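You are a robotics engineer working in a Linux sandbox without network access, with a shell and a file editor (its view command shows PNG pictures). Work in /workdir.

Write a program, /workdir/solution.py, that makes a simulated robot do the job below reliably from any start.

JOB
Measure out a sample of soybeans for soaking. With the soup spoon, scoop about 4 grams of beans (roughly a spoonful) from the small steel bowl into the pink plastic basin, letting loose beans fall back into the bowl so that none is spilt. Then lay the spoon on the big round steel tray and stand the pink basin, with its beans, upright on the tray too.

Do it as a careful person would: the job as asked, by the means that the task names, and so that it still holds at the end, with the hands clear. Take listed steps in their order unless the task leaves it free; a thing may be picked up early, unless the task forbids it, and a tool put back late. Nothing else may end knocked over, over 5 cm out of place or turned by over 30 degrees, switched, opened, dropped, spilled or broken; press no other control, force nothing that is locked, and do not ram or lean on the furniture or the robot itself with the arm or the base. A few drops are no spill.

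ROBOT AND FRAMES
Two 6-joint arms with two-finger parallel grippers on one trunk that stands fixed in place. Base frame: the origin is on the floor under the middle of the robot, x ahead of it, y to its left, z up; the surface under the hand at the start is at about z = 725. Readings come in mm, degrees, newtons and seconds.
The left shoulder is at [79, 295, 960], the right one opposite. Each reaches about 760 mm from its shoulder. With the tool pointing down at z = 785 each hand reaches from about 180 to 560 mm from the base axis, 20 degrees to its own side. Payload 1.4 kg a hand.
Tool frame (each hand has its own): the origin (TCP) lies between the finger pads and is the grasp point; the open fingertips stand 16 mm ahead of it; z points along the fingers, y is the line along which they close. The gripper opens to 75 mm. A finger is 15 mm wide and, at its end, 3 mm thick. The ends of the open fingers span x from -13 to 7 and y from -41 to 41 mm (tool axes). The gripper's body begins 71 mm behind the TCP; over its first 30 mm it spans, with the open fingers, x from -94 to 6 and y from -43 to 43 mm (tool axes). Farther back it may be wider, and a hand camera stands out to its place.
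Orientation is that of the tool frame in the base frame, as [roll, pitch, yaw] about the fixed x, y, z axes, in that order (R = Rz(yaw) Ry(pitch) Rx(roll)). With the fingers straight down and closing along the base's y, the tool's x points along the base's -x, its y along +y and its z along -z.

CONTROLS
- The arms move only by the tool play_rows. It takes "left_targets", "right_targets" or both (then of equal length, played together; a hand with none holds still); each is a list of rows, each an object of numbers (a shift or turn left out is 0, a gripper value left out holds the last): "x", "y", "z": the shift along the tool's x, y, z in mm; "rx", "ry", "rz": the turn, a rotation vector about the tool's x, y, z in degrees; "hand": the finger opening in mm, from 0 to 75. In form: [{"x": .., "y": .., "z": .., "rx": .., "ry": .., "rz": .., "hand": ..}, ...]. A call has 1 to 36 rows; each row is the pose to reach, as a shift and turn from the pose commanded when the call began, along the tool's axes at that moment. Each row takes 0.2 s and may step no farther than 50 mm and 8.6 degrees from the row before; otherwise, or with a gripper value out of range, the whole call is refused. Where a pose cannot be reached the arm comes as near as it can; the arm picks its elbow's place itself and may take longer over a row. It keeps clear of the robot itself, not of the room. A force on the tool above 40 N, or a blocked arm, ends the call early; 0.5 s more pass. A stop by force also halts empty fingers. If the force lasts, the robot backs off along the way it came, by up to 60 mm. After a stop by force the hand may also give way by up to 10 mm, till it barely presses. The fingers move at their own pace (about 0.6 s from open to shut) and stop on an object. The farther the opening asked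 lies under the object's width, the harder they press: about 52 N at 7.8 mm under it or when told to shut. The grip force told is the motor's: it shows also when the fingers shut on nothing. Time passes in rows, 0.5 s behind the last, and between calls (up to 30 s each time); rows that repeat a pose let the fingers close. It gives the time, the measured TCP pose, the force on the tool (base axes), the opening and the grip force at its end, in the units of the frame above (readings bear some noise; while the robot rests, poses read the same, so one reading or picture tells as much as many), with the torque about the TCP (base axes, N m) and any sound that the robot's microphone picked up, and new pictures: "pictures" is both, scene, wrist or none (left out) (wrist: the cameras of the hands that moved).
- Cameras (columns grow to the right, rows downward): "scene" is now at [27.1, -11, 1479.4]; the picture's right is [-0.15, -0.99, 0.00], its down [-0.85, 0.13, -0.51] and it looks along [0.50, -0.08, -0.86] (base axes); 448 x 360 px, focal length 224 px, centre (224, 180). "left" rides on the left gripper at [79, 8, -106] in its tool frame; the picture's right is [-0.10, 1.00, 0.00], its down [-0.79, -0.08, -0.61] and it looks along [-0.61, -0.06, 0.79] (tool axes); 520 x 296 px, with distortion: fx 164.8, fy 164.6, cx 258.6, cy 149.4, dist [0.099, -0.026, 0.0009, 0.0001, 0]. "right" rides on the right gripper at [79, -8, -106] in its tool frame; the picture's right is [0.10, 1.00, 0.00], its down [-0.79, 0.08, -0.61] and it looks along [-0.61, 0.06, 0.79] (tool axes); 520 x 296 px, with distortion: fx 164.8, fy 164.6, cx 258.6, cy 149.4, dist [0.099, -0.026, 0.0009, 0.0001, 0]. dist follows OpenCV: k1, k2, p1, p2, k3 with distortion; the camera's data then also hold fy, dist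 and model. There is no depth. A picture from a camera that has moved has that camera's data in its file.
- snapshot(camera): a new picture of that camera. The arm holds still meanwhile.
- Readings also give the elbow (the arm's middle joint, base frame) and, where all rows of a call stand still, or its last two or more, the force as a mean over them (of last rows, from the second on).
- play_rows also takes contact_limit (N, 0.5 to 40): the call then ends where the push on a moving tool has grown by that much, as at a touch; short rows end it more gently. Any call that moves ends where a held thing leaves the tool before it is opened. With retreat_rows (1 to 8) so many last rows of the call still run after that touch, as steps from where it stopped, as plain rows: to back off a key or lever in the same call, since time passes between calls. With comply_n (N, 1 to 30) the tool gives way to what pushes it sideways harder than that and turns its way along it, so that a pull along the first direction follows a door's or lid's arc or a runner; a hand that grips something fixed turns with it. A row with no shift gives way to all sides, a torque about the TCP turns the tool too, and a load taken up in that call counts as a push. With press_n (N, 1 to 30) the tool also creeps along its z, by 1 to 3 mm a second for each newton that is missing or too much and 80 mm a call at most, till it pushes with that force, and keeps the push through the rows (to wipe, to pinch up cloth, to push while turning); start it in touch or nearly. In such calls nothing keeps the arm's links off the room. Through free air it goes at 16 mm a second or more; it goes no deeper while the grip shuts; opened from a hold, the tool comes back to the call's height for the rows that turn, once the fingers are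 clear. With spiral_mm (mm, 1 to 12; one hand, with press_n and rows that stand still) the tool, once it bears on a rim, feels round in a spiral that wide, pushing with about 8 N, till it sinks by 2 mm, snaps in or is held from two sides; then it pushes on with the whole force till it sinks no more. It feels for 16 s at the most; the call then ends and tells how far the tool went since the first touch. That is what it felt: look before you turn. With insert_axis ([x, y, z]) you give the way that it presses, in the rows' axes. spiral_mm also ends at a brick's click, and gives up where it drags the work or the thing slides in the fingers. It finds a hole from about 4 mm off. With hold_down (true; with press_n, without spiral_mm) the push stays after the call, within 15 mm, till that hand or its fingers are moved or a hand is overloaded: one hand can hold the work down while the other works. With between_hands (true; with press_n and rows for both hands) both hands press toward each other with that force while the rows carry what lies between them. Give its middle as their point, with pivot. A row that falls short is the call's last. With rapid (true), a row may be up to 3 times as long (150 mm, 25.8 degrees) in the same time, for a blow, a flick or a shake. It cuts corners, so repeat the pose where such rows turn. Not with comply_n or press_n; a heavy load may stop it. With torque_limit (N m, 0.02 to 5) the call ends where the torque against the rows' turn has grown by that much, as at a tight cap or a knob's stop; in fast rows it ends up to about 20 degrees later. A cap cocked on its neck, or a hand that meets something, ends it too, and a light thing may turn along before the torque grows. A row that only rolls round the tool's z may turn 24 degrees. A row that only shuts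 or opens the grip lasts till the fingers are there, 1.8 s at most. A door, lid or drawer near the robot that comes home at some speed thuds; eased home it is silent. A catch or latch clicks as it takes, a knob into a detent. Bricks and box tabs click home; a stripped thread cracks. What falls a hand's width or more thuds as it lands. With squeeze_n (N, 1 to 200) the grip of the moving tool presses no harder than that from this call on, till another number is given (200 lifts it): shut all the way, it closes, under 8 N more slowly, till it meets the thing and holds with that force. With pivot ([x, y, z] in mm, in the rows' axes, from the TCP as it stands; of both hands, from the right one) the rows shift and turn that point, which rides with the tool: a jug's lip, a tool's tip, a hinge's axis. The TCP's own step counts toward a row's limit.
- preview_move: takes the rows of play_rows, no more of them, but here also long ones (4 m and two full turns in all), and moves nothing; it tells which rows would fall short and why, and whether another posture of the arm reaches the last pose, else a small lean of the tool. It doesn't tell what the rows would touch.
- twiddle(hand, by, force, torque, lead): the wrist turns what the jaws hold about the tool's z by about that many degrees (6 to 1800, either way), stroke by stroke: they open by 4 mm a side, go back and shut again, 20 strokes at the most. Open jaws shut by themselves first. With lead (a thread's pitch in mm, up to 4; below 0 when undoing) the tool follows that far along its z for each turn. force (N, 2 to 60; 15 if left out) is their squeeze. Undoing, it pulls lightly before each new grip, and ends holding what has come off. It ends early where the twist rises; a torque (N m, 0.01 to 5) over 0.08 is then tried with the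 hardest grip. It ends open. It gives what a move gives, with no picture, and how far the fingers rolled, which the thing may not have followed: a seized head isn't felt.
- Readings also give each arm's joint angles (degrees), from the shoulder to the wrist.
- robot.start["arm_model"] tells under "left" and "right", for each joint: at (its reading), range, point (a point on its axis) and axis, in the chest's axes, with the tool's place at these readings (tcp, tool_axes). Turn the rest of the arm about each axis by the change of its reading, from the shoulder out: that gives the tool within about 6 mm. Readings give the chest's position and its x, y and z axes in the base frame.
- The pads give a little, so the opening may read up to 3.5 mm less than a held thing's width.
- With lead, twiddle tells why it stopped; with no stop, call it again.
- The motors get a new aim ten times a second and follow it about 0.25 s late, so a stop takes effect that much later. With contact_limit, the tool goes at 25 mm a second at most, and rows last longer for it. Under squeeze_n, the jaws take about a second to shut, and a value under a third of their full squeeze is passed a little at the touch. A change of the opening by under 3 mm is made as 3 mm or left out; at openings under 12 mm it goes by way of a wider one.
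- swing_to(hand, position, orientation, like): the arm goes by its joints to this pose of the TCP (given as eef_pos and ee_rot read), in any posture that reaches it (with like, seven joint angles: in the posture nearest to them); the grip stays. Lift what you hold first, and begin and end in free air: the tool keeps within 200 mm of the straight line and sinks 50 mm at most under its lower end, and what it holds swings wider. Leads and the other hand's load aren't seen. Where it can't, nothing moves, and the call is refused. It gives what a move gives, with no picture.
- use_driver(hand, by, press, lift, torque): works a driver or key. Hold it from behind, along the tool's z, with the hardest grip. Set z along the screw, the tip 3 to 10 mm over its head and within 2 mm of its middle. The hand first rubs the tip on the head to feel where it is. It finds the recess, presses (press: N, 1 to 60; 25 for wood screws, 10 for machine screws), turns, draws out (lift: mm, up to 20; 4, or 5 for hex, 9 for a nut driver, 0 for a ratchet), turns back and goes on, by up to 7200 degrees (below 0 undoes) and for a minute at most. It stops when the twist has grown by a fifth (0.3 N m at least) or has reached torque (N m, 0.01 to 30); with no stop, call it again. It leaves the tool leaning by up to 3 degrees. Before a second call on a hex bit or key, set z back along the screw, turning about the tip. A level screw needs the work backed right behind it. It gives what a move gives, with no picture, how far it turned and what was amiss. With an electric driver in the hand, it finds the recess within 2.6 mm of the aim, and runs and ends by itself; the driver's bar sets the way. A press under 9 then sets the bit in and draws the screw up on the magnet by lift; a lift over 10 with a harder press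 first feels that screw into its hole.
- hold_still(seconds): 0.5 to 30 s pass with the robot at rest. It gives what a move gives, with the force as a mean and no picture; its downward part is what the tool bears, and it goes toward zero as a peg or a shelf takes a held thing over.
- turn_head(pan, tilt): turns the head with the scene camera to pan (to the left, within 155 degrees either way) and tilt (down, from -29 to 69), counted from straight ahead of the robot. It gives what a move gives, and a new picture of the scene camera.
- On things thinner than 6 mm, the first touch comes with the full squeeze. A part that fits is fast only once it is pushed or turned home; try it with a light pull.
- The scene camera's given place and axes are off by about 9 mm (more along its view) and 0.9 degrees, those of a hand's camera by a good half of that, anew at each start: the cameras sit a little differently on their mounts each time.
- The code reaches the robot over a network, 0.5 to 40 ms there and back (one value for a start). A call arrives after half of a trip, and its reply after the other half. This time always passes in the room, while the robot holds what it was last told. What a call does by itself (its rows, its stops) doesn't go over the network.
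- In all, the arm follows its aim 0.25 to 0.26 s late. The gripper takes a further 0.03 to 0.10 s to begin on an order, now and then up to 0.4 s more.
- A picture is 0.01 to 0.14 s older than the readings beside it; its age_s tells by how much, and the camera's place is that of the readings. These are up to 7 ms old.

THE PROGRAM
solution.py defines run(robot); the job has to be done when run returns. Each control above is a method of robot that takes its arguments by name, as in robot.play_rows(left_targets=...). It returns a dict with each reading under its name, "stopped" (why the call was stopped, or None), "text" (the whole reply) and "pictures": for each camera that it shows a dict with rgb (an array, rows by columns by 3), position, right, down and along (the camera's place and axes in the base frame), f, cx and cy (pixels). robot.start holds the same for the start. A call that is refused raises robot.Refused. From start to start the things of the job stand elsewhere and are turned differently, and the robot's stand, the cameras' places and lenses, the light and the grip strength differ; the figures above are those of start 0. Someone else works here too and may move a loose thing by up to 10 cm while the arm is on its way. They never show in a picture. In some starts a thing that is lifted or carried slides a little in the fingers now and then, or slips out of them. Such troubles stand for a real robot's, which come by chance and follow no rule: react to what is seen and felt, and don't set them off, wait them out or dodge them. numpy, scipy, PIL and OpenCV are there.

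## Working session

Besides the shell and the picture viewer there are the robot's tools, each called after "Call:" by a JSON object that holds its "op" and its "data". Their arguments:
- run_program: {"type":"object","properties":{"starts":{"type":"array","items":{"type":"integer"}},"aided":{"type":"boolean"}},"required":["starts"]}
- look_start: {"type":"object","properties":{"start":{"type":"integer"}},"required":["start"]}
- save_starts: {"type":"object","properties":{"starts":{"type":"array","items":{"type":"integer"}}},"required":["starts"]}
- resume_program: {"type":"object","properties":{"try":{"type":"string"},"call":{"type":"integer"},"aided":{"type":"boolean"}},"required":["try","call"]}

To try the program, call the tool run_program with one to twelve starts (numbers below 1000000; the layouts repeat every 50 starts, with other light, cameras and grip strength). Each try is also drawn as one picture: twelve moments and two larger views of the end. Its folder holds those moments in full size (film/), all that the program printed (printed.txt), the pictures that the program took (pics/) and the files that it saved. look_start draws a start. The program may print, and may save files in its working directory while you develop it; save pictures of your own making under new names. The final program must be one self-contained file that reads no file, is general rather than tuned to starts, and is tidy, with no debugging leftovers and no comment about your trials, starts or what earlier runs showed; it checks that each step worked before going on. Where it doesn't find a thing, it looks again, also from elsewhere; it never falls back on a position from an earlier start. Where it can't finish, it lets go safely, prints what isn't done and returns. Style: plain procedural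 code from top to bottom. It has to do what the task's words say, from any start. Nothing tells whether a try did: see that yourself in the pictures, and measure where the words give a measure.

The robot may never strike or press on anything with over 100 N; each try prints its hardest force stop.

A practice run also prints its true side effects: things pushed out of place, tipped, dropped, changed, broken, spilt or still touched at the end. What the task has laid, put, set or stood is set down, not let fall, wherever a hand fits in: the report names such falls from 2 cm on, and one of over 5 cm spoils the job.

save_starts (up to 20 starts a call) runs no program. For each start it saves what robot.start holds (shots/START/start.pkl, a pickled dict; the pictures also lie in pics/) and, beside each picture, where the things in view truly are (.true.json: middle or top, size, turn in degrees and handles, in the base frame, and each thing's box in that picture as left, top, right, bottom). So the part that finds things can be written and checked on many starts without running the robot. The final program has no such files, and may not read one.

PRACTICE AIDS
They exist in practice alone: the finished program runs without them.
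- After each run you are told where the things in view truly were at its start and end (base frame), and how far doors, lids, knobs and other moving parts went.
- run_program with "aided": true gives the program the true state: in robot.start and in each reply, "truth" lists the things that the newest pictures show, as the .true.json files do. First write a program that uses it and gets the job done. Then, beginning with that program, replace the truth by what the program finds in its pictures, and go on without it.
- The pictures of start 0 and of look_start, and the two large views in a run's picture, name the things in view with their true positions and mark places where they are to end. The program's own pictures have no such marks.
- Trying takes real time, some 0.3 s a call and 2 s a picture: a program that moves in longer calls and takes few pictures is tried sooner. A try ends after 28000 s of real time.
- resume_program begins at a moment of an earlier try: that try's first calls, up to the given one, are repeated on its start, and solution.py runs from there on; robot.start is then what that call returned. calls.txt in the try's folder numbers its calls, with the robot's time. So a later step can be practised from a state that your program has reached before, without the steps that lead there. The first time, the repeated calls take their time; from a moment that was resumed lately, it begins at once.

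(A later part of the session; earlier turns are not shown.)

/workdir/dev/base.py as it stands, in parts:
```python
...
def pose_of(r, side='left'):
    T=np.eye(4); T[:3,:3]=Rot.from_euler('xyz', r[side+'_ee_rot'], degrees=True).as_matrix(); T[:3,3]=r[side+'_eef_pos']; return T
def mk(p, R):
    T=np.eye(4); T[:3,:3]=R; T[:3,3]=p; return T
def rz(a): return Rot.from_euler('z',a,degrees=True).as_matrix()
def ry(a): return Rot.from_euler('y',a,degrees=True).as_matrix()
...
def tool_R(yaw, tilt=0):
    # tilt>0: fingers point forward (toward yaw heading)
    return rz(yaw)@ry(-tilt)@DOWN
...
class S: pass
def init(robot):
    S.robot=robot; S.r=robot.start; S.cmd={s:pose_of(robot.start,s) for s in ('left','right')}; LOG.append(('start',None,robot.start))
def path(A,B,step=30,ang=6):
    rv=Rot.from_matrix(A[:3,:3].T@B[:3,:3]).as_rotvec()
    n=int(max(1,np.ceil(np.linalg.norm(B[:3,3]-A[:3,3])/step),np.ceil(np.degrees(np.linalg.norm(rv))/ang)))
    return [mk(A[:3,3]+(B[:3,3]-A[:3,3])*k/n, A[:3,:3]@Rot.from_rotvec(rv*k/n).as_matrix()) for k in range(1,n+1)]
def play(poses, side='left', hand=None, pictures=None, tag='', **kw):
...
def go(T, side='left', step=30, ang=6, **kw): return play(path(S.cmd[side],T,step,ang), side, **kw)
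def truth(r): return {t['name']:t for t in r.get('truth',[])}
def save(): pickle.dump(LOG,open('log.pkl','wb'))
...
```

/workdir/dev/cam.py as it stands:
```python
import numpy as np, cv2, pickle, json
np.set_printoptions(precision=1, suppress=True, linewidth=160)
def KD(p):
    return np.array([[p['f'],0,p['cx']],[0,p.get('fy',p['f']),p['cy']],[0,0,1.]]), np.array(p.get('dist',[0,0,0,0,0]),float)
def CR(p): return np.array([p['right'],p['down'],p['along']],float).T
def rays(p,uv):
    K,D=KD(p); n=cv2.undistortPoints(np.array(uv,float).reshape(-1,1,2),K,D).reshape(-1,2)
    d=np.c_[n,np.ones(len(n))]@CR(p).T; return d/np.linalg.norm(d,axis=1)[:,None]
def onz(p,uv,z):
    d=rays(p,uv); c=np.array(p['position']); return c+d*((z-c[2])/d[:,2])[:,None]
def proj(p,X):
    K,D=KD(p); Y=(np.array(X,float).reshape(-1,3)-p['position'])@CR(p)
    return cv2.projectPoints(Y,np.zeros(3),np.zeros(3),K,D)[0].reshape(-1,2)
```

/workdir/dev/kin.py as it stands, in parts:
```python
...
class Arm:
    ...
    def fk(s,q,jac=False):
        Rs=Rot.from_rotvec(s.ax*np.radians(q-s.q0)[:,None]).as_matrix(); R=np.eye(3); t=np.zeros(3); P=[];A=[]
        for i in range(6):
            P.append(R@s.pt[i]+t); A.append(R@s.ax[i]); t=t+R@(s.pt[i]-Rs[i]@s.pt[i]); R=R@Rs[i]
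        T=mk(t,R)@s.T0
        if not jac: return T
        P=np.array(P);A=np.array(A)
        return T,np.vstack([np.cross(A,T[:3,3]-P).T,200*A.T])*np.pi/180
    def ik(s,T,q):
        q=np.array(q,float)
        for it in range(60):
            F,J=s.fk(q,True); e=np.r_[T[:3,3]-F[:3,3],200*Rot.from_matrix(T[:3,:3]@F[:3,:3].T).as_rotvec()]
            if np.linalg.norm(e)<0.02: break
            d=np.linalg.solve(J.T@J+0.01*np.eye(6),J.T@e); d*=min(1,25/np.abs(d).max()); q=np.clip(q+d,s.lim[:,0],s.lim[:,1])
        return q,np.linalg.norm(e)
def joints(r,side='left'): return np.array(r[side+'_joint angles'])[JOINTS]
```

View /workdir/dev/v.png

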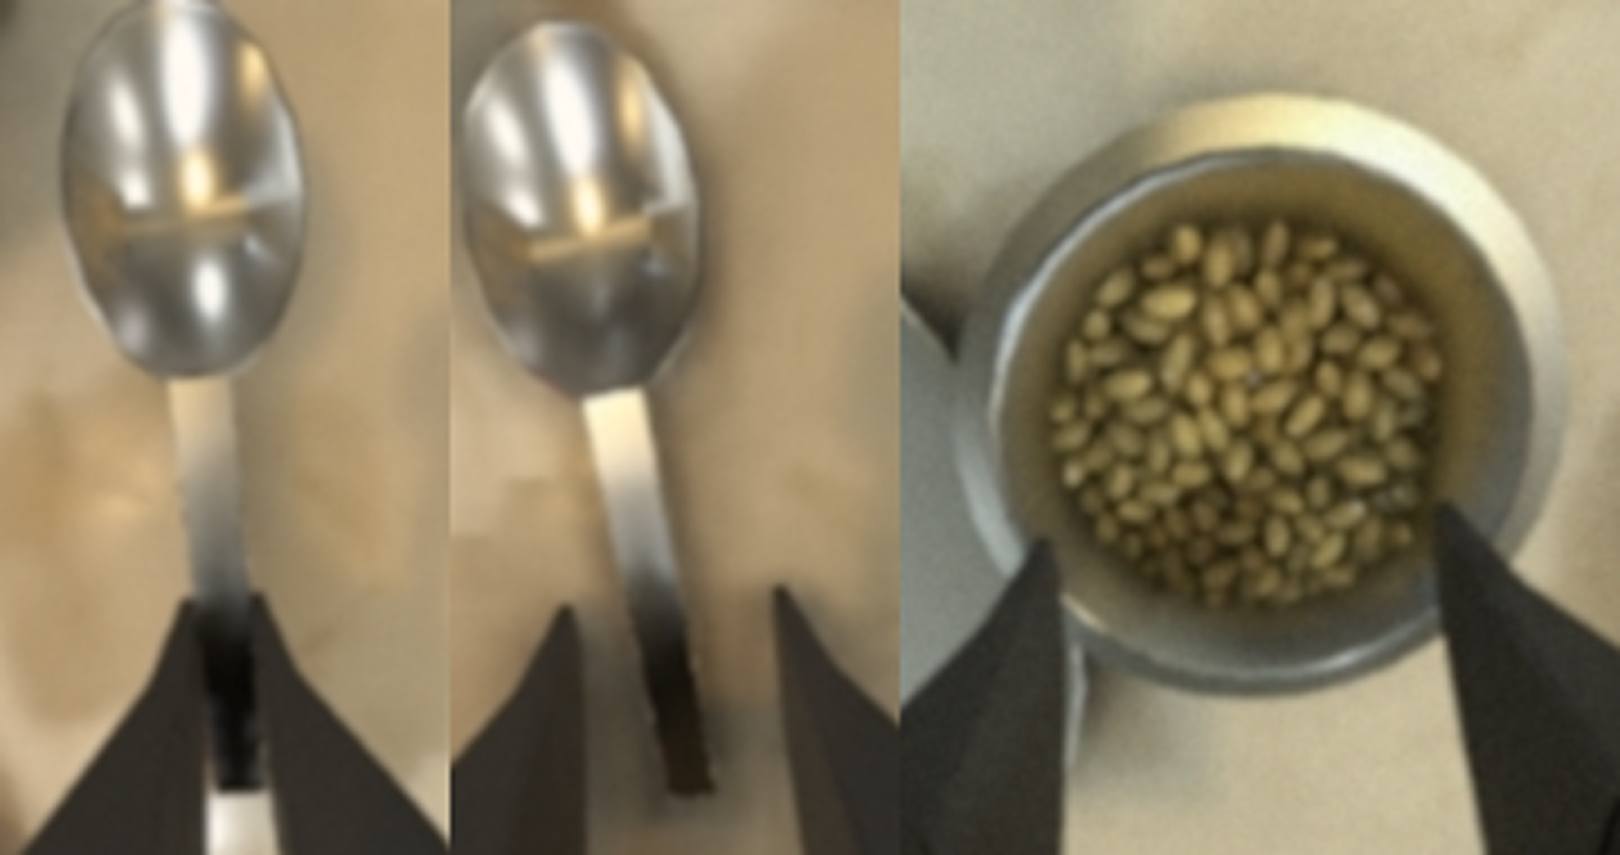

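```bash
cd /workdir; cat > dev/fit.py <<'E'
from cam import *
from scipy.spatial.transform import Rotation as Rot
from scipy.optimize import least_squares
from scipy import ndimage as ndi
def circ(c,r,z,n=120):
    a=np.arange(n)*2*np.pi/n; u=np.c_[np.cos(a),np.sin(a),0*a]; t=np.c_[-np.sin(a),np.cos(a),0*a]
    return np.array([c[0],c[1],z])+r*u,t
def moved(p,x):
    q=dict(p); R=Rot.from_rotvec(x[3:],degrees=True).as_matrix(); q['position']=np.array(p['position'])+x[:3]
    for k in('right','down','along'): q[k]=R@np.array(p[k])
    return q
def lab(p):
    return cv2.GaussianBlur(cv2.cvtColor(p['rgb'].astype(np.float32)/255,cv2.COLOR_RGB2Lab)*np.float32([1,2,2]),(0,0),0.7)
def gmask(p):
    g=p['rgb'].max(2)<70; g=cv2.morphologyEx(g.astype(np.uint8),cv2.MORPH_OPEN,np.ones((3,3)))
    n,l=cv2.connectedComponents(g); m=l==l[285,275]
    return cv2.dilate(ndi.binary_fill_holes(m).astype(np.uint8),np.ones((9,9)))>0
def fitcam(p,X,Tn,x0=None,wins=(14,8,5,3,2,2)):
    I=lab(p); M=gmask(p); H,W=M.shape; x=np.zeros(6) if x0 is None else x0
    for w in wins:
        q=moved(p,x); ok=((X-q['position'])@q['along'])/np.linalg.norm(X-q['position'],axis=1)>0.5
        uv=proj(q,X); t=proj(q,X+Tn)-uv; t/=np.linalg.norm(t,axis=1)[:,None]; n=np.c_[t[:,1],-t[:,0]]
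        ok&=(uv[:,0]>3)&(uv[:,0]<W-4)&(uv[:,1]>3)&(uv[:,1]<H-4)
        ok[ok]&=~M[uv[ok,1].astype(int),uv[ok,0].astype(int)]
        s=np.arange(-w-1,w+1.01,.25); P=(uv[ok,None]+s[None,:,None]*n[ok,None]).astype(np.float32)
        V=cv2.remap(I,P[...,0],P[...,1],cv2.INTER_CUBIC,borderMode=cv2.BORDER_REPLICATE)
        G=np.linalg.norm(V[:,8:]-V[:,:-8],axis=2); s=s[4:-4]
        k=(G*np.exp(-.5*(s/w)**2)).argmax(1); tgt=uv[ok]+s[k,None]*n[ok]; wt=np.minimum(G[np.arange(len(k)),k]/8,1)
        f=lambda x: np.r_[wt*((proj(moved(p,x),X[ok])-tgt)*n[ok]).sum(1),x[:3]/15,x[3:]/4]
        r=least_squares(f,x,loss='cauchy',f_scale=max(w/5,.5)); x=r.x
    return x,np.median(np.abs(r.fun[:-6])),ok.sum()
def model(T):
    Xs=[circ(T['steel bowl']['centre'],60,785),circ(T['plastic basin']['centre'],70,775.5),circ(T['round tray']['centre'],170,744,200)]
    return np.vstack([a for a,b in Xs]),np.vstack([b for a,b in Xs])
def truths(s):
    T={}
    for c in ('scene','left','right'):
        for t in json.load(open(f'shots/{s}/pics/000_{c}.true.json'))['things']: T[t['name']]=t
    return T
def rect(p,c,z,half,res):
    g=np.arange(-half,half,res); Y,Xg=np.meshgrid(g,g); P=np.c_[(c[0]-Xg).ravel(),(c[1]-Y).ravel(),np.full(Xg.size,z)]
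    uv=proj(p,P).astype(np.float32).reshape(len(g),len(g),2); return cv2.remap(p['rgb'],uv[...,0],uv[...,1],cv2.INTER_CUBIC)
E
cat > dev/a4.py <<'E'
from fit import *
for s in range(0,24):
    d=pickle.load(open(f'shots/{s}/start.pkl','rb')); X,Tn=model(truths(s)); p=d['pictures']['left']
    x,e,n=fitcam(p,X,Tn,wins=(20,14,14,8,5,3,2,2)); print(s,x,round(e,2),n)
for run,s in (('005_start0',0),('008_start18',18)):
    L=pickle.load(open(f'runs/{run}/log.pkl','rb')); X,Tn=model(truths(s))
    for i,(tag,c,r) in enumerate(L):
        p=r.get('pictures',{}).get('left')
        if p is not None:
            x,e,n=fitcam(p,X,Tn,wins=(20,14,14,8,5,3,2,2)); print(run,i,tag,x,round(e,2),n,r['left_joint angles'])
E
python3 dev/a4.py
```

```text
0 [14.9 -0.3  0.5 -1.5  0.8  1.2] 0.49 347
1 [11.3 17.5 -1.5 -0.9 -1.3 -0.6] 0.3 318
2 [23.6 16.4 -4.8 -2.   3.7  0.7] 0.46 314
3 [ 6.4 16.4  9.5  1.6  1.  -2.9] 0.28 272
4 [29.2 13.2  4.1 -1.9  4.4 -1.2] 0.67 358
5 [27.  16.1 -1.8 -3.1  2.8  2.1] 0.54 319
6 [ 5.3  3.7 32.6  0.2  1.1 -2.1] 0.26 226
7 [-8.  -8.7 -7.5  1.3 -2.6 -0.9] 0.26 317
8 [16.1 12.6 23.2  0.8  3.6 -2.2] 0.28 248
9 [-18.5 -42.9  21.7   0.2  -0.9   5.2] 0.42 299
10 [12.   8.3  9.8  3.5  1.9 -1.4] 0.33 285
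11 [-7.5 -4.7 14.3  0.6  1.9  2.1] 0.26 227
12 [-1.3 -0.7  8.2 -1.6  1.7  1. ] 0.25 303
13 [ 2.8  3.1  1.9  0.4  0.8 -1.6] 0.39 318
14 [-4.9 21.9 11.  -0.5  0.9 -0.6] 0.28 267
15 [-14.7  -3.6   3.8  -0.3   2.3   4.1] 0.22 157
16 [ -7.9 -34.2  25.5   3.2   3.3   3.2] 0.27 320
17 [-2.1 -2.5 -4.  -2.3 -3.4 -1.2] 0.26 247
18 [-22.3  -6.9  10.2   2.1  -1.4  -3.8] 0.25 245
19 [-19.9 -40.9  25.6   3.3  -0.5   3.6] 0.26 304
20 [-13.8   0.3  12.7  -0.1   0.9  -1.2] 0.34 320
21 [-2.9 -0.7 16.6  2.4  1.9  2.5] 0.25 234
22 [ 4.1 -5.9 -3.8  0.3  1.5  1.9] 0.26 308
23 [-3.  -1.2 13.4  0.3  3.7  2.6] 0.28 328
005_start0 0 start [14.9 -0.3  0.5 -1.5  0.8  1.2] 0.49 347 [14.6, 18.9, 0.0, 86.8, 74.2, 89.6, 14.6]
005_start0 1 bowl [-11.4  -6.1   0.4  -0.7  -0.7   2.6] 0.29 370 [35.0, 48.9, 0.0, 56.8, 73.7, 89.8, 5.6]
005_start0 2 bowl [-10.4  -7.2   2.2  -0.2  -0.8   2.9] 0.26 275 [34.6, 71.5, 0.0, 28.4, 88.0, 89.6, 4.5]
005_start0 4 basin [11.   0.7 -3.5 -2.7  1.3  0.4] 0.29 198 [11.1, 48.3, 0.0, 66.3, 54.1, 90.0, 1.4]
005_start0 5 spoon [-18.7 -17.8   5.2  -0.1  -1.2   4. ] 0.32 197 [8.4, 2.8, 0.0, 137.4, 38.5, 89.7, 8.1]
005_start0 6 spoon [-26.3 -12.9  10.7  -0.6  -0.3   5.1] 0.27 205 [9.3, 10.4, 0.0, 147.7, 19.8, 89.7, 9.3]Traceback (most recent call last):
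  File "/workdir/dev/a4.py", line 10, in <module>
    x,e,n=fitcam(p,X,Tn,wins=(20,14,14,8,5,3,2,2)); print(run,i,tag,x,round(e,2),n,r['left_joint angles'])
          ~~~~~~^^^^^^^^^^^^^^^^^^^^^^^^^^^^^^^^^^
  File "/workdir/dev/fit.py", line 26, in fitcam
    V=cv2.remap(I,P[...,0],P[...,1],cv2.INTER_CUBIC,borderMode=cv2.BORDER_REPLICATE)
cv2.error: OpenCV(4.12.0) /io/opencv/modules/imgproc/src/imgwarp.cpp:1703: error: (-215:Assertion failed) !_map1.empty() in function 'remap'
```

```bash
cd /workdir; cat > dev/a5.py <<'E'
from fit import *
ims=[]
for s in (0,2,4,9,16,19):
    d=pickle.load(open(f'shots/{s}/start.pkl','rb')); X,Tn=model(truths(s)); p=d['pictures']['left']
    x,e,n=fitcam(p,X,Tn,wins=(20,14,14,8,5,3,2,2))
    im=cv2.resize(p['rgb'][:230,:,::-1],None,fx=1.8,fy=1.8,interpolation=cv2.INTER_CUBIC)
    for q,col in ((p,(0,0,255)),(moved(p,x),(0,255,0))):
        for u in proj(q,X[::2]):
            if np.abs(u).max()<2000: cv2.circle(im,tuple(((u+.5)*1.8).astype(int)),1,col,-1)
    ims.append(im)
cv2.imwrite('dev/v.png',np.vstack([np.hstack(ims[i:i+2]) for i in (0,2,4)]))
E
python3 dev/a5.py
```

```text
(no output)
```

View /workdir/dev/v.png

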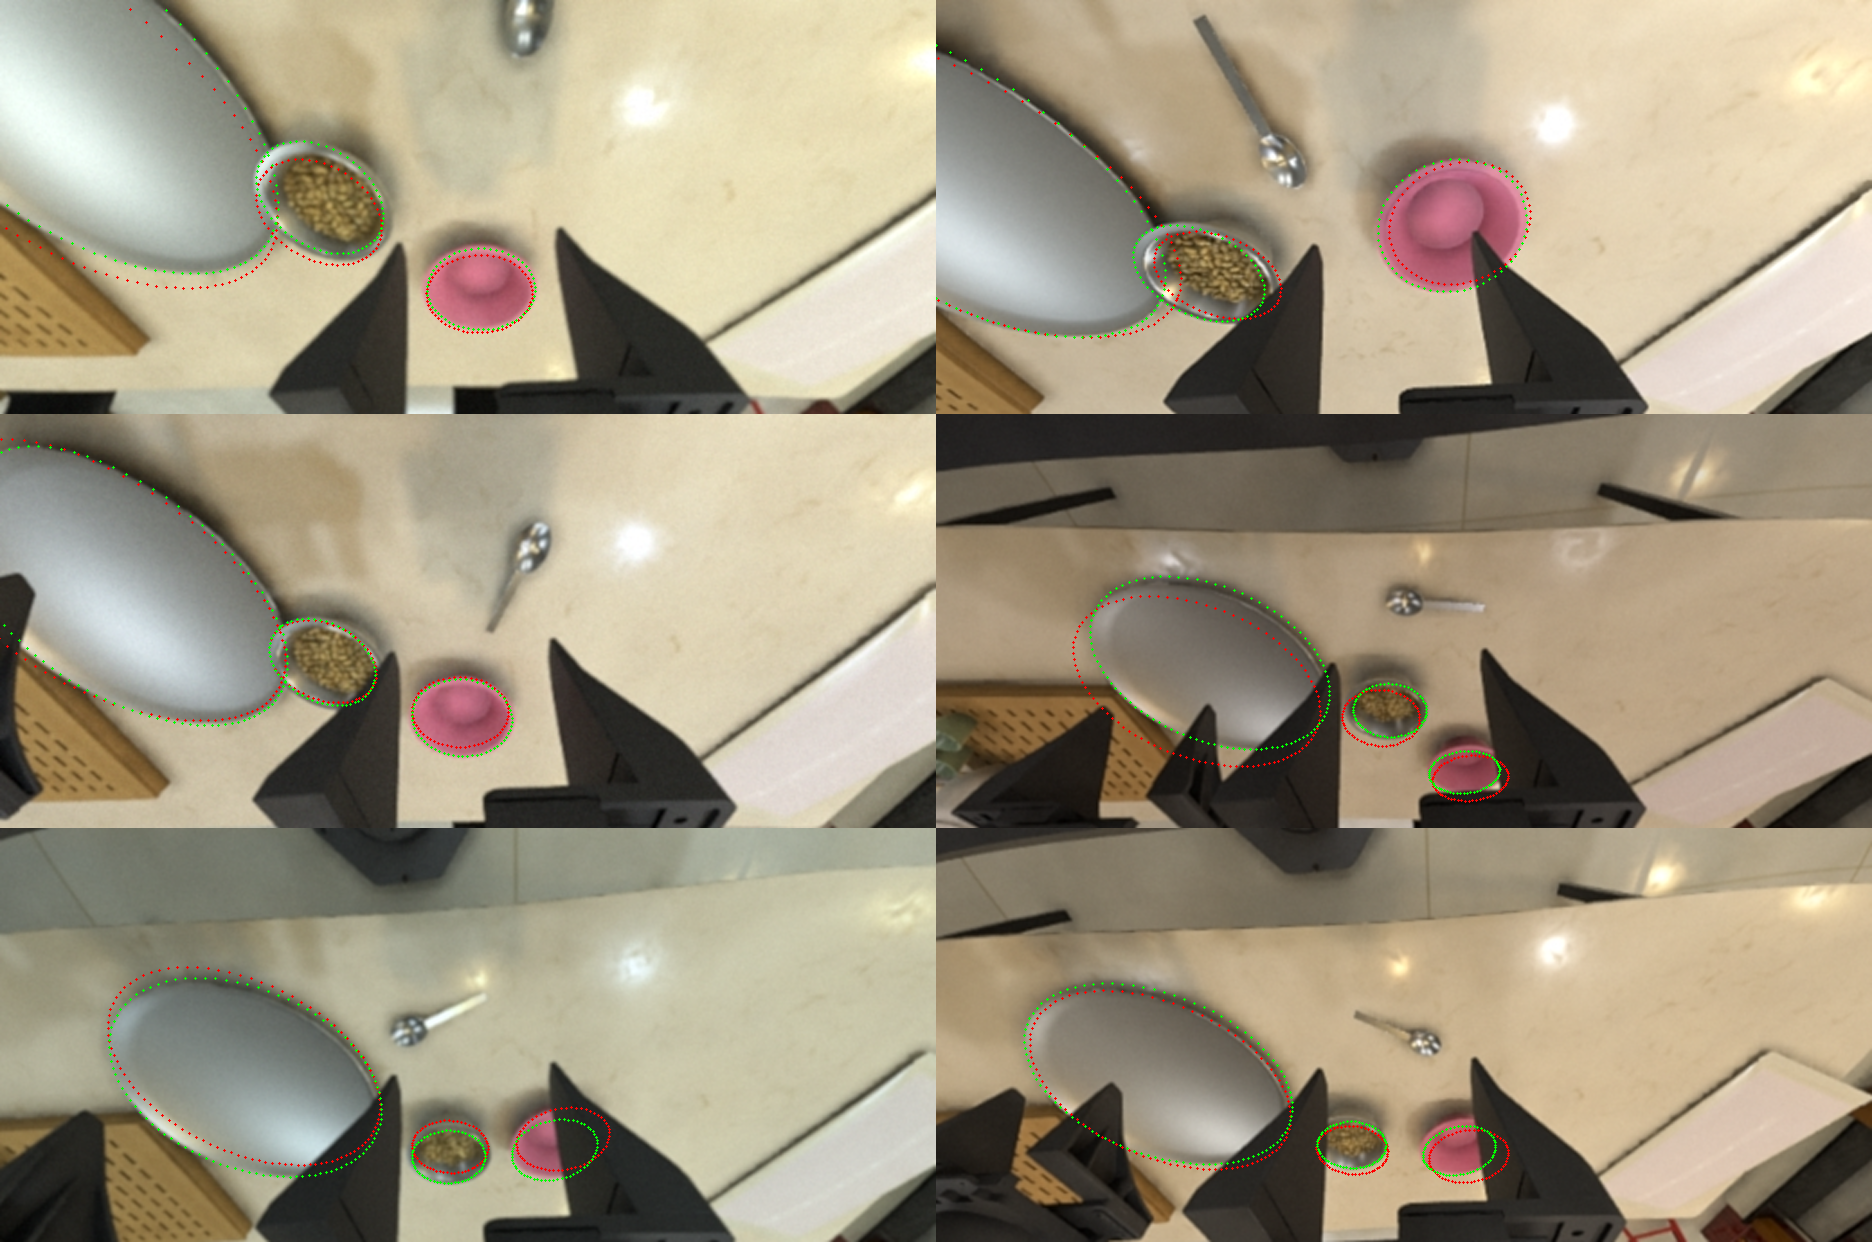

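```bash
cd /workdir; cat >> dev/kin.py <<'E'
PLAY=np.array([0.2,0.65,0.5,0.3,0.25,0.25])
def jinit(robot):
    init(robot); S.arm={s:Arm(robot.start,s) for s in('left','right')}; S.q={s:joints(robot.start,s) for s in ('left','right')}
def seed(T,side):
    d=T[:2,3]-S.arm[side].pt[0,:2]; a=np.degrees(np.arctan2(d[1],d[0])); y=np.degrees(np.arctan2(-T[1,0],-T[0,0]))
    return np.array([-a if side=='left' else a,35,90,50,90,np.clip(((y-a+180)%360-180)*(1 if side=='left' else -1),-110,110)])
def solve(T,side='left',q=None):
    q,e=S.arm[side].ik(T,seed(T,side) if q is None else q)
    return q if e<0.1 else None
def jplay(qs,side='left',comp=True,**kw):
    A=S.arm[side]; q=joints(S.r,side); out=[]; off=np.zeros(6)
    for n in qs:
        d=n-q; off=np.where(np.abs(d)>0.05,np.sign(d)*PLAY,off); q=n
        out.append(A.fk(np.clip(n+off*comp,A.lim[:,0]+.3,A.lim[:,1]-.3)))
    r=play(out,side,**kw); S.q[side]=qs[-1]; D=A.fk(qs[-1]); M=pose_of(r,side)
    print('     want',D[:3,3],'off',M[:3,3]-D[:3,3],'dq',joints(r,side)-qs[-1]); return r
def jgo(T,side='left',step=35,ang=6,**kw):
    A=S.arm[side]; q1=solve(T,side); q0=S.q[side]
    if q1 is None: print('unreachable',T[:3,3]); return None
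    for n in range(1,200):
        qs=[q0+(q1-q0)*k/n for k in range(n+1)]; P=[A.fk(q) for q in qs]
        if all(np.linalg.norm(a[:3,3]-b[:3,3])<step and np.degrees(Rot.from_matrix(a[:3,:3].T@b[:3,:3]).magnitude())<ang for a,b in zip(P,P[1:])): break
    return jplay(qs[1:],side,**kw)
def lgo(Ts,side='left',step=20,ang=4,**kw):
    A=S.arm[side]; q=S.q[side]; cur=A.fk(q); qs=[]
    for T in (Ts if isinstance(Ts,list) else [Ts]):
        for P in path(cur,T,step,ang):
            q,e=A.ik(P,q)
            if e>0.1: print('IK short',P[:3,3],round(e,1),q)
            qs.append(q)
        cur=T
    return jplay(qs,side,**kw)
E
cat > dev/t6.py <<'E'
def run(robot):
    jinit(robot); t0=time.time()
    T=truth(robot.start); b=np.array(T['steel bowl']['centre']); p=np.array(T['plastic basin']['centre']); t=np.array(T['round tray']['centre'])
    go(mk([230,-450,1000],tool_R(-30,0)),side='right',tag='park')
    rad=np.degrees(np.arctan2(b[1]-300,b[0]-60))
    m=(b+p)/2
    P=[mk([380,200,980],tool_R(-15,0)),mk([b[0]-20,b[1]+30,900],tool_R(rad,5)),mk([b[0],b[1],860],tool_R(rad+50,-5)),mk([b[0],b[1],840],tool_R(rad+90,-20)),
       mk([b[0]-20,b[1]+60,840],tool_R(rad+90,10)),mk([m[0]-30,m[1],900],tool_R(rad+100,-25)),mk([b[0]-30,b[1]-20,850],tool_R(rad-90,-20)),mk([b[0]-40,b[1]-40,840],tool_R(rad-90,15)),
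       mk([p[0]-60,p[1],830],rz(-10)@ry(-28)@tool_R(90,0)),mk([p[0]-60,p[1],830],rz(-10)@ry(-28)@tool_R(-90,0)),mk([300,200,860],tool_R(-30,0)),mk([b[0]-60,b[1]+40,830],tool_R(rad,25)),mk([t[0]-20,t[1]+80,880],tool_R(-50,15))]
    for k,X in enumerate(P): jgo(X,tag=f'p{k}',pictures='both' if k in (3,10) else 'wrist')
    print(time.time()-t0,t0%10000)
    save()
E
cat dev/base.py dev/kin.py dev/t6.py > solution.py
```

```text
(no output)
```

Call:
{"op": "run_program", "data": {"starts": [0,4,13], "aided": true}}

```text
start 0: the program ran to its end; ended at 44 s after 14 calls; force stops 0; side effects: none; picture: runs/010_start0/film.png
truly, at the start (base frame, mm): soup spoon middle [236.0, 261.0, 731.0], turned 82.0 degrees; steel bowl middle [420.0, 50.0, 755.0], turned 90.0 degrees; plastic basin middle [557.0, 205.0, 751.0], turned 6.0 degrees; round tray middle [360.0, -178.0, 735.0], turned 90.0 degrees
truly, at the end (base frame, mm): soup spoon middle [236.0, 261.0, 731.0], turned 82.0 degrees; steel bowl middle [420.0, 50.0, 755.0], turned 90.0 degrees; plastic basin middle [557.0, 205.0, 751.0], turned 6.0 degrees; round tray middle [360.0, -178.0, 735.0], turned 90.0 degrees; tea cup middle [401.0, -619.0, 781.0], turned 90.0 degrees; tea cup middle [408.0, -695.0, 781.0], turned 90.0 degrees; tea tray middle [515.0, -550.0, 742.0], turned 87.0 degrees; tea cup middle [472.0, -698.0, 781.0], turned 90.0 degrees; teapot lid middle [568.0, -666.0, 888.0], turned -120.0 degrees; teapot middle [569.0, -663.0, 818.0], turned -120.0 degrees
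[380. 200. 980.] off [-1.  -0.5 -1.6] dq [ 0.2 -0.1  0.4 -0.2  0.2  0.1]
[3] p1 t=5.8 cmd=[401.4  76.7 897.5] err=[-0.7  2.2  1.4] rot=[-0.  -0.3  0.4] F=[-6.7, 3.2, -0.5] w=75.0 stop=None
     want [400.  80. 900.] off [ 0.7 -1.1 -1.1] dq [ 0.1 -0.1  0.4 -0.7 -0.   0. ]
[4] p2 t=8.2 cmd=[420.5  50.5 857.5] err=[0.  0.6 3.1] rot=[-0.  -0.5 -0.6] F=[-5.2, 2.3, 0.6] w=75.0 stop=None
     want [420.  50. 860.] off [0.5 1.1 0.6] dq [-0.1 -0.  -0.2  0.2  0.  -0.2]
[5] p3 t=10.3 cmd=[420.7  50.6 843.1] err=[-1.9 -0.2 -5.1] rot=[ 0.5  0.7 -0.5] F=[6.3, -3.1, -1.4] w=75.0 stop=None
     want [420.  50. 840.] off [-1.2  0.4 -2. ] dq [ 0.1  0.4 -0.3  0.4  0.  -0.1]
[6] p4 t=12.0 cmd=[399.5 109.5 842.1] err=[-1.   0.9 -4.5] rot=[-0.   0.8 -0. ] F=[8.5, -2.9, -1.3] w=75.0 stop=None
     want [400. 110. 840.] off [-1.5  0.4 -2.4] dq [-0.1  0.2  0.3 -0.3 -0.2 -0. ]
[7] p5 t=14.0 cmd=[459.2 128.3 897.9] err=[-1.  -0.2  3.7] rot=[ 0.4 -0.6  0. ] F=[-8.2, 0.3, -1.2] w=75.0 stop=None
     want [458.5 127.5 900. ] off [-0.3  0.6  1.6] dq [-0.1 -0.3  0.2  0.   0.1 -0.1]
[8] p6 t=21.2 cmd=[388.1  31.2 844. ] err=[ 0.1 -0.   3.2] rot=[-0.6  0.1  0.5] F=[-2.7, 4.3, 1.0] w=75.0 stop=None
     want [390.  30. 850.] off [-1.8  1.2 -2.8] dq [-0.   0.2  0.3  0.  -0.3  0. ]
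[9] p7 t=22.9 cmd=[380.5  10.6 842.6] err=[-2.7 -0.7 -4.8] rot=[0.6 0.5 0. ] F=[0.3, -2.3, -1.8] w=75.0 stop=None
     want [380.  10. 840.] off [-2.2 -0.1 -2.2] dq [ 0.2  0.1  0.4 -0.2 -0.1  0.2]
[10] p8 t=30.3 cmd=[497.  207.3 832.6] err=[-1.5 -1.8 -4.2] rot=[ 0.1  0.8 -0.6] F=[0.9, -0.5, -0.5] w=75.0 stop=None
     want [497. 205. 830.] off [-1.5  0.5 -1.6] dq [-0.   0.1  0.1  0.2  0.  -0.2]
[11] p9 t=37.0 cmd=[501.  202.7 833.5] err=[-1.8  0.7  0.9] rot=[-0.4  0.1  0.3] F=[-2.3, 0.7, 0.8] w=75.0 stop=None
     want [497. 205. 830.] off [ 2.2 -1.6  4.4] dq [ 0.1 -0.4 -0.2 -0.1  0.1  0.2]
[12] p10 t=40.2 cmd=[296.3 199.6 861.3] err=[2.8 1.4 0.3] rot=[ 0.3 -0.2 -0.2] F=[3.4, -0.1, -0.9] w=75.0 stop=None
     want [300. 200. 860.] off [-0.9  1.   1.6] dq [-0.1 -0.2 -0.   0.4  0.1 -0.2]
[13] p11 t=41.7 cmd=[355.8  90.3 824.1] err=[ 1.3 -1.4  5.7] rot=[-0.4 -0.3 -0.1] F=[-1.4, 1.9, 1.9] w=75.0 stop=None
     want [360.  90. 830.] off [-2.9 -1.1 -0.2] dq [ 0.2 -0.   0.   0.4 -0.4  0.2]
[14] p12 t=43.6 cmd=[339.1 -98.7 877. ] err=[1.2 0.5 3.4] rot=[-0.8 -0.4 -0.2] F=[-5.3, 8.7, -2.6] w=75.0 stop=None
     want [340. -98. 880.] off [ 0.3 -0.2  0.4] dq [ 0.  -0.5  0.6 -0.6 -0.1 -0.1]
138.07905626296997 5191.574749708176

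start 4: the program ran to its end; ended at 44 s after 14 calls; force stops 0; side effects: none; picture: runs/010_start4/film.png
truly, at the start (base frame, mm): soup spoon middle [352.0, 330.0, 731.0], turned -117.0 degrees; steel bowl middle [420.0, 100.0, 755.0], turned 90.0 degrees; plastic basin middle [529.0, 253.0, 751.0], turned -99.0 degrees; round tray middle [360.0, -128.0, 735.0], turned 90.0 degrees
truly, at the end (base frame, mm): steel bowl middle [420.0, 100.0, 755.0], turned 90.0 degrees; round tray middle [360.0, -128.0, 735.0], turned 90.0 degrees; tea cup middle [401.0, -569.0, 781.0], turned 90.0 degrees; tea cup middle [408.0, -645.0, 781.0], turned 90.0 degrees; tea cup middle [472.0, -648.0, 781.0], turned 90.0 degrees; tea tray middle [515.0, -500.0, 742.0], turned 87.0 degrees; teapot lid middle [568.0, -616.0, 888.0], turned -120.0 degrees; teapot middle [569.0, -613.0, 818.0], turned -120.0 degrees
80. 200. 980.] off [-1.9 -1.4 -0.9] dq [ 0.3 -0.   0.3  0.1  0.2  0.3]
[3] p1 t=6.2 cmd=[397.4 129.2 893.8] err=[1.6 0.3 5.6] rot=[-0.3 -0.7  0.6] F=[-0.5, 1.4, 1.4] w=75.1 stop=None
     want [400. 130. 900.] off [-1.  -0.5 -0.6] dq [ 0.  -0.   0.   0.  -0.2  0.2]
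[4] p2 t=8.5 cmd=[420.6 100.4 857.8] err=[-1.2  0.   1.8] rot=[ 0.1 -0.3 -0.5] F=[-6.8, 3.1, -0.8] w=75.1 stop=None
     want [420. 100. 860.] off [-0.6  0.4 -0.4] dq [ 0.   0.  -0.1  0.2 -0.  -0. ]
[5] p3 t=10.6 cmd=[420.5 100.6 842.8] err=[-1.3  0.3 -4.6] rot=[ 0.7  0.5 -0.7] F=[4.4, -1.5, -1.7] w=75.1 stop=None
     want [420. 100. 840.] off [-0.8  0.9 -1.8] dq [ 0.1  0.3 -0.2  0.3  0.2 -0.3]
[6] p4 t=12.3 cmd=[399.5 159.6 841.9] err=[-1.3  0.7 -2.6] rot=[ 0.   0.7 -0.1] F=[1.7, 0.7, -1.0] w=75.1 stop=None
     want [400. 160. 840.] off [-1.8  0.3 -0.7] dq [ 0.  -0.   0.2  0.   0.   0. ]
[7] p5 t=14.3 cmd=[445.3 177.3 898.3] err=[-1.3  0.   2.3] rot=[ 0.7 -0.3 -0. ] F=[-7.8, -0.2, -0.3] w=75.1 stop=None
     want [444.5 176.5 900. ] off [-0.5  0.8  0.6] dq [ 0.1 -0.1 -0.2  0.3  0.4  0.1]
[8] p6 t=21.4 cmd=[387.9  81.3 844.4] err=[ 1.2 -1.4  2.6] rot=[-0.7 -0.1  0.6] F=[0.4, -2.2, 1.7] w=75.1 stop=None
     want [390.  80. 850.] off [-0.9 -0.1 -3. ] dq [ 0.1  0.5 -0.2  0.  -0.2  0.2]
[9] p7 t=23.1 cmd=[380.3  60.6 842.3] err=[-0.8 -1.2 -4.4] rot=[0.6 0.5 0.2] F=[4.3, -3.9, 0.8] w=75.1 stop=None
     want [380.  60. 840.] off [-0.5 -0.6 -2.1] dq [ 0.1  0.3 -0.2 -0.1 -0.   0.2]
[10] p8 t=30.4 cmd=[468.7 255.1 832.2] err=[-2.4 -3.1 -3.6] rot=[-0.   0.8 -0.7] F=[4.9, -0.1, -3.3] w=75.1 stop=None
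     want [469. 253. 830.] off [-2.7 -1.  -1.4] dq [ 0.2 -0.1  0.3  0.1  0.  -0. ]
[11] p9 t=37.2 cmd=[465.5 253.1 823.9] err=[-0.8 -0.  -3. ] rot=[-0.4  0.6  0.3] F=[1.8, -0.1, 0.4] w=75.1 stop=None
     want [469. 253. 830.] off [-4.3  0.1 -9.1] dq [ 0.1  1.2  0.1  0.1 -0.2  0.2]
[12] p10 t=40.3 cmd=[302.  197.1 864.5] err=[-1.5  2.3 -2.9] rot=[ 0.3  0.7 -0.3] F=[2.8, 0.0, -1.2] w=75.1 stop=None
     want [300. 200. 860.] off [ 0.5 -0.6  1.6] dq [-0.1 -0.  -0.5  0.4 -0.3 -0.3]
[13] p11 t=41.8 cmd=[358.4 138.5 831.6] err=[-0.5  1.6 -3.4] rot=[ 0.7  0.6 -0.1] F=[4.9, -1.0, -1.3] w=75.1 stop=None
     want [360. 140. 830.] off [-2.1  0.1 -1.8] dq [0.2 0.1 0.1 0.1 0.  0.1]
[14] p12 t=43.5 cmd=[339.4 -48.9 877.4] err=[-1.8  1.   3.1] rot=[-0.4  0.1 -0.1] F=[-5.8, 7.5, -1.1] w=75.1 stop=None
     want [340. -48. 880.] off [-2.4  0.1  0.5] dq [ 0.2 -0.2  0.1  0.2 -0.1  0.1]
143.5286934375763 5184.4491975307465

start 13: the program ran to its end; ended at 43 s after 13 calls; force stops 0; side effects: none; picture: runs/010_start13/film.png
truly, at the start (base frame, mm): soup spoon middle [256.0, 231.0, 731.0], turned 105.0 degrees; steel bowl middle [470.0, 50.0, 755.0], turned 90.0 degrees; plastic basin middle [554.0, 230.0, 751.0], turned 57.0 degrees; round tray middle [410.0, -178.0, 735.0], turned 90.0 degrees
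truly, at the end (base frame, mm): soup spoon middle [256.0, 231.0, 731.0], turned 105.0 degrees; steel bowl middle [470.0, 50.0, 755.0], turned 90.0 degrees; plastic basin middle [554.0, 230.0, 751.0], turned 57.0 degrees; round tray middle [410.0, -178.0, 735.0], turned 90.0 degrees; tea cup middle [452.0, -619.0, 781.0], turned 90.0 degrees; tea cup middle [458.0, -695.0, 781.0], turned 90.0 degrees; tea tray middle [565.0, -550.0, 742.0], turned 87.0 degrees; tea cup middle [523.0, -698.0, 781.0], turned 90.0 degrees
F=[-4.9, 3.4, -3.7] w=75.0 stop=None
[2] p0 t=4.3 cmd=[380.5 198.8 978.4] err=[ 0.4  0.4 -0.1] rot=[-0.1 -0.4  0.3] F=[2.8, -1.0, 0.7] w=75.0 stop=None
     want [380. 200. 980.] off [ 0.9 -0.8 -1.7] dq [-0.   0.2  0.2 -0.4 -0.   0. ]
[3] p1 t=5.8 cmd=[451.6  77.5 897. ] err=[-1.7  0.4  4.7] rot=[ 0.  -0.1  0.4] F=[-10.5, 6.0, -1.5] w=75.0 stop=None
     want [450.  80. 900.] off [-0.1 -2.1  1.7] dq [ 0.2 -0.1 -0.3  0.2  0.2  0.2]
unreachable [470.  50. 860.]
[4] p3 t=9.5 cmd=[468.5  51.6 833.2] err=[ 1.  -1.8  5.3] rot=[ 0.2 -1.2 -0.4] F=[2.6, -0.5, 2.1] w=75.0 stop=None
     want [470.  50. 840.] off [-0.5 -0.2 -1.5] dq [ 0.1 -0.4  1.1 -0.9  0.3  0.3]
[5] p4 t=11.3 cmd=[449.7 109.3 842.5] err=[ 0.1  1.6 -4.6] rot=[-0.1  0.7 -0.1] F=[8.0, -3.8, -0.3] w=75.0 stop=None
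     want [450. 110. 840.] off [-0.2  0.9 -2.1] dq [-0.1  0.1  0.4 -0.4 -0.  -0.1]
[6] p5 t=13.3 cmd=[482.6 140.9 897.8] err=[-2.2 -2.2  1.2] rot=[ 0.5 -0.4  0.2] F=[-12.6, 1.0, -1.9] w=75.0 stop=None
     want [482. 140. 900.] off [-1.6 -1.3 -1. ] dq [ 0.2 -0.6  1.2 -0.8  0.2  0.5]
[7] p6 t=20.6 cmd=[441.1  27.4 847.2] err=[-0.2 -1.8  1.7] rot=[-0.7 -0.2  0.6] F=[-5.4, 6.6, 0.7] w=75.0 stop=None
     want [440.  30. 850.] off [ 0.9 -4.4 -1.1] dq [ 0.2  0.4 -0.7 -0.4 -0.1  0.3]
[8] p7 t=22.3 cmd=[430.8  10.6 842.9] err=[-1.  -0.6 -6.3] rot=[ 0.8  0.3 -0.1] F=[6.9, -5.1, -1.4] w=75.0 stop=None
     want [430.  10. 840.] off [-0.2 -0.  -3.4] dq [ 0.   0.3  0.1 -0.2  0.2 -0.2]
[9] p8 t=29.6 cmd=[493.9 232.2 832.5] err=[-0.7 -2.9 -3.4] rot=[-0.1  0.9 -0.5] F=[7.0, -0.3, -2.4] w=75.0 stop=None
     want [494. 230. 830.] off [-0.8 -0.7 -0.9] dq [ 0.1  0.2 -0.3  0.5  0.   0. ]
[10] p9 t=36.4 cmd=[493.4 229.4 832.9] err=[-0.4  0.4 -3.5] rot=[-0.2  0.5  0.4] F=[-0.5, 1.2, -0.4] w=75.0 stop=None
     want [494. 230. 830.] off [-1.  -0.2 -0.6] dq [ 0.  -0.1  0.3 -0.2  0.1  0.1]
[11] p10 t=39.5 cmd=[296.3 199.6 861.4] err=[ 2.2  0.4 -3. ] rot=[ 0.2  0.1 -0.2] F=[-0.2, 1.0, -0.8] w=75.0 stop=None
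     want [300. 200. 860.] off [-1.5 -0.  -1.6] dq [ 0.1  0.1  0.3 -0.2 -0.1 -0.1]
[12] p11 t=41.1 cmd=[412.1  87.7 828.3] err=[-0.2  2.9  2. ] rot=[ 0.2 -0.   0.1] F=[0.6, 0.1, 0.7] w=75.0 stop=None
     want [410.  90. 830.] off [1.9 0.6 0.3] dq [-0.2  0.1 -0.2 -0.1  0.2 -0.1]
[13] p12 t=43.1 cmd=[387.7 -99.5 876.6] err=[ 1.6 -0.1  3.5] rot=[-0.6 -0.4 -0.1] F=[2.4, -2.9, 1.9] w=75.0 stop=None
     want [390. -98. 880.] off [-0.7 -1.6  0.1] dq [ 0.  -0.3  0.5 -0.6 -0.4  0.1]
140.13581943511963 5184.211824178696
```

```bash
cd /workdir; for R in $(ls -d runs/* | tail -3); do echo $R; tail -1 $R/printed.txt; done; grep want $R/printed.txt
```

```text
runs/010_start0
138.07905626296997 5191.574749708176
runs/010_start13
140.13581943511963 5184.211824178696
runs/010_start4
143.5286934375763 5184.4491975307465
     want [380. 200. 980.] off [-1.9 -1.4 -0.9] dq [ 0.3 -0.   0.3  0.1  0.2  0.3]
     want [400. 130. 900.] off [-1.  -0.5 -0.6] dq [ 0.  -0.   0.   0.  -0.2  0.2]
     want [420. 100. 860.] off [-0.6  0.4 -0.4] dq [ 0.   0.  -0.1  0.2 -0.  -0. ]
     want [420. 100. 840.] off [-0.8  0.9 -1.8] dq [ 0.1  0.3 -0.2  0.3  0.2 -0.3]
     want [400. 160. 840.] off [-1.8  0.3 -0.7] dq [ 0.  -0.   0.2  0.   0.   0. ]
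     want [444.5 176.5 900. ] off [-0.5  0.8  0.6] dq [ 0.1 -0.1 -0.2  0.3  0.4  0.1]
     want [390.  80. 850.] off [-0.9 -0.1 -3. ] dq [ 0.1  0.5 -0.2  0.  -0.2  0.2]
     want [380.  60. 840.] off [-0.5 -0.6 -2.1] dq [ 0.1  0.3 -0.2 -0.1 -0.   0.2]
     want [469. 253. 830.] off [-2.7 -1.  -1.4] dq [ 0.2 -0.1  0.3  0.1  0.  -0. ]
     want [469. 253. 830.] off [-4.3  0.1 -9.1] dq [ 0.1  1.2  0.1  0.1 -0.2  0.2]
     want [300. 200. 860.] off [ 0.5 -0.6  1.6] dq [-0.1 -0.  -0.5  0.4 -0.3 -0.3]
     want [360. 140. 830.] off [-2.1  0.1 -1.8] dq [0.2 0.1 0.1 0.1 0.  0.1]
     want [340. -48. 880.] off [-2.4  0.1  0.5] dq [ 0.2 -0.2  0.1  0.2 -0.1  0.1]
```

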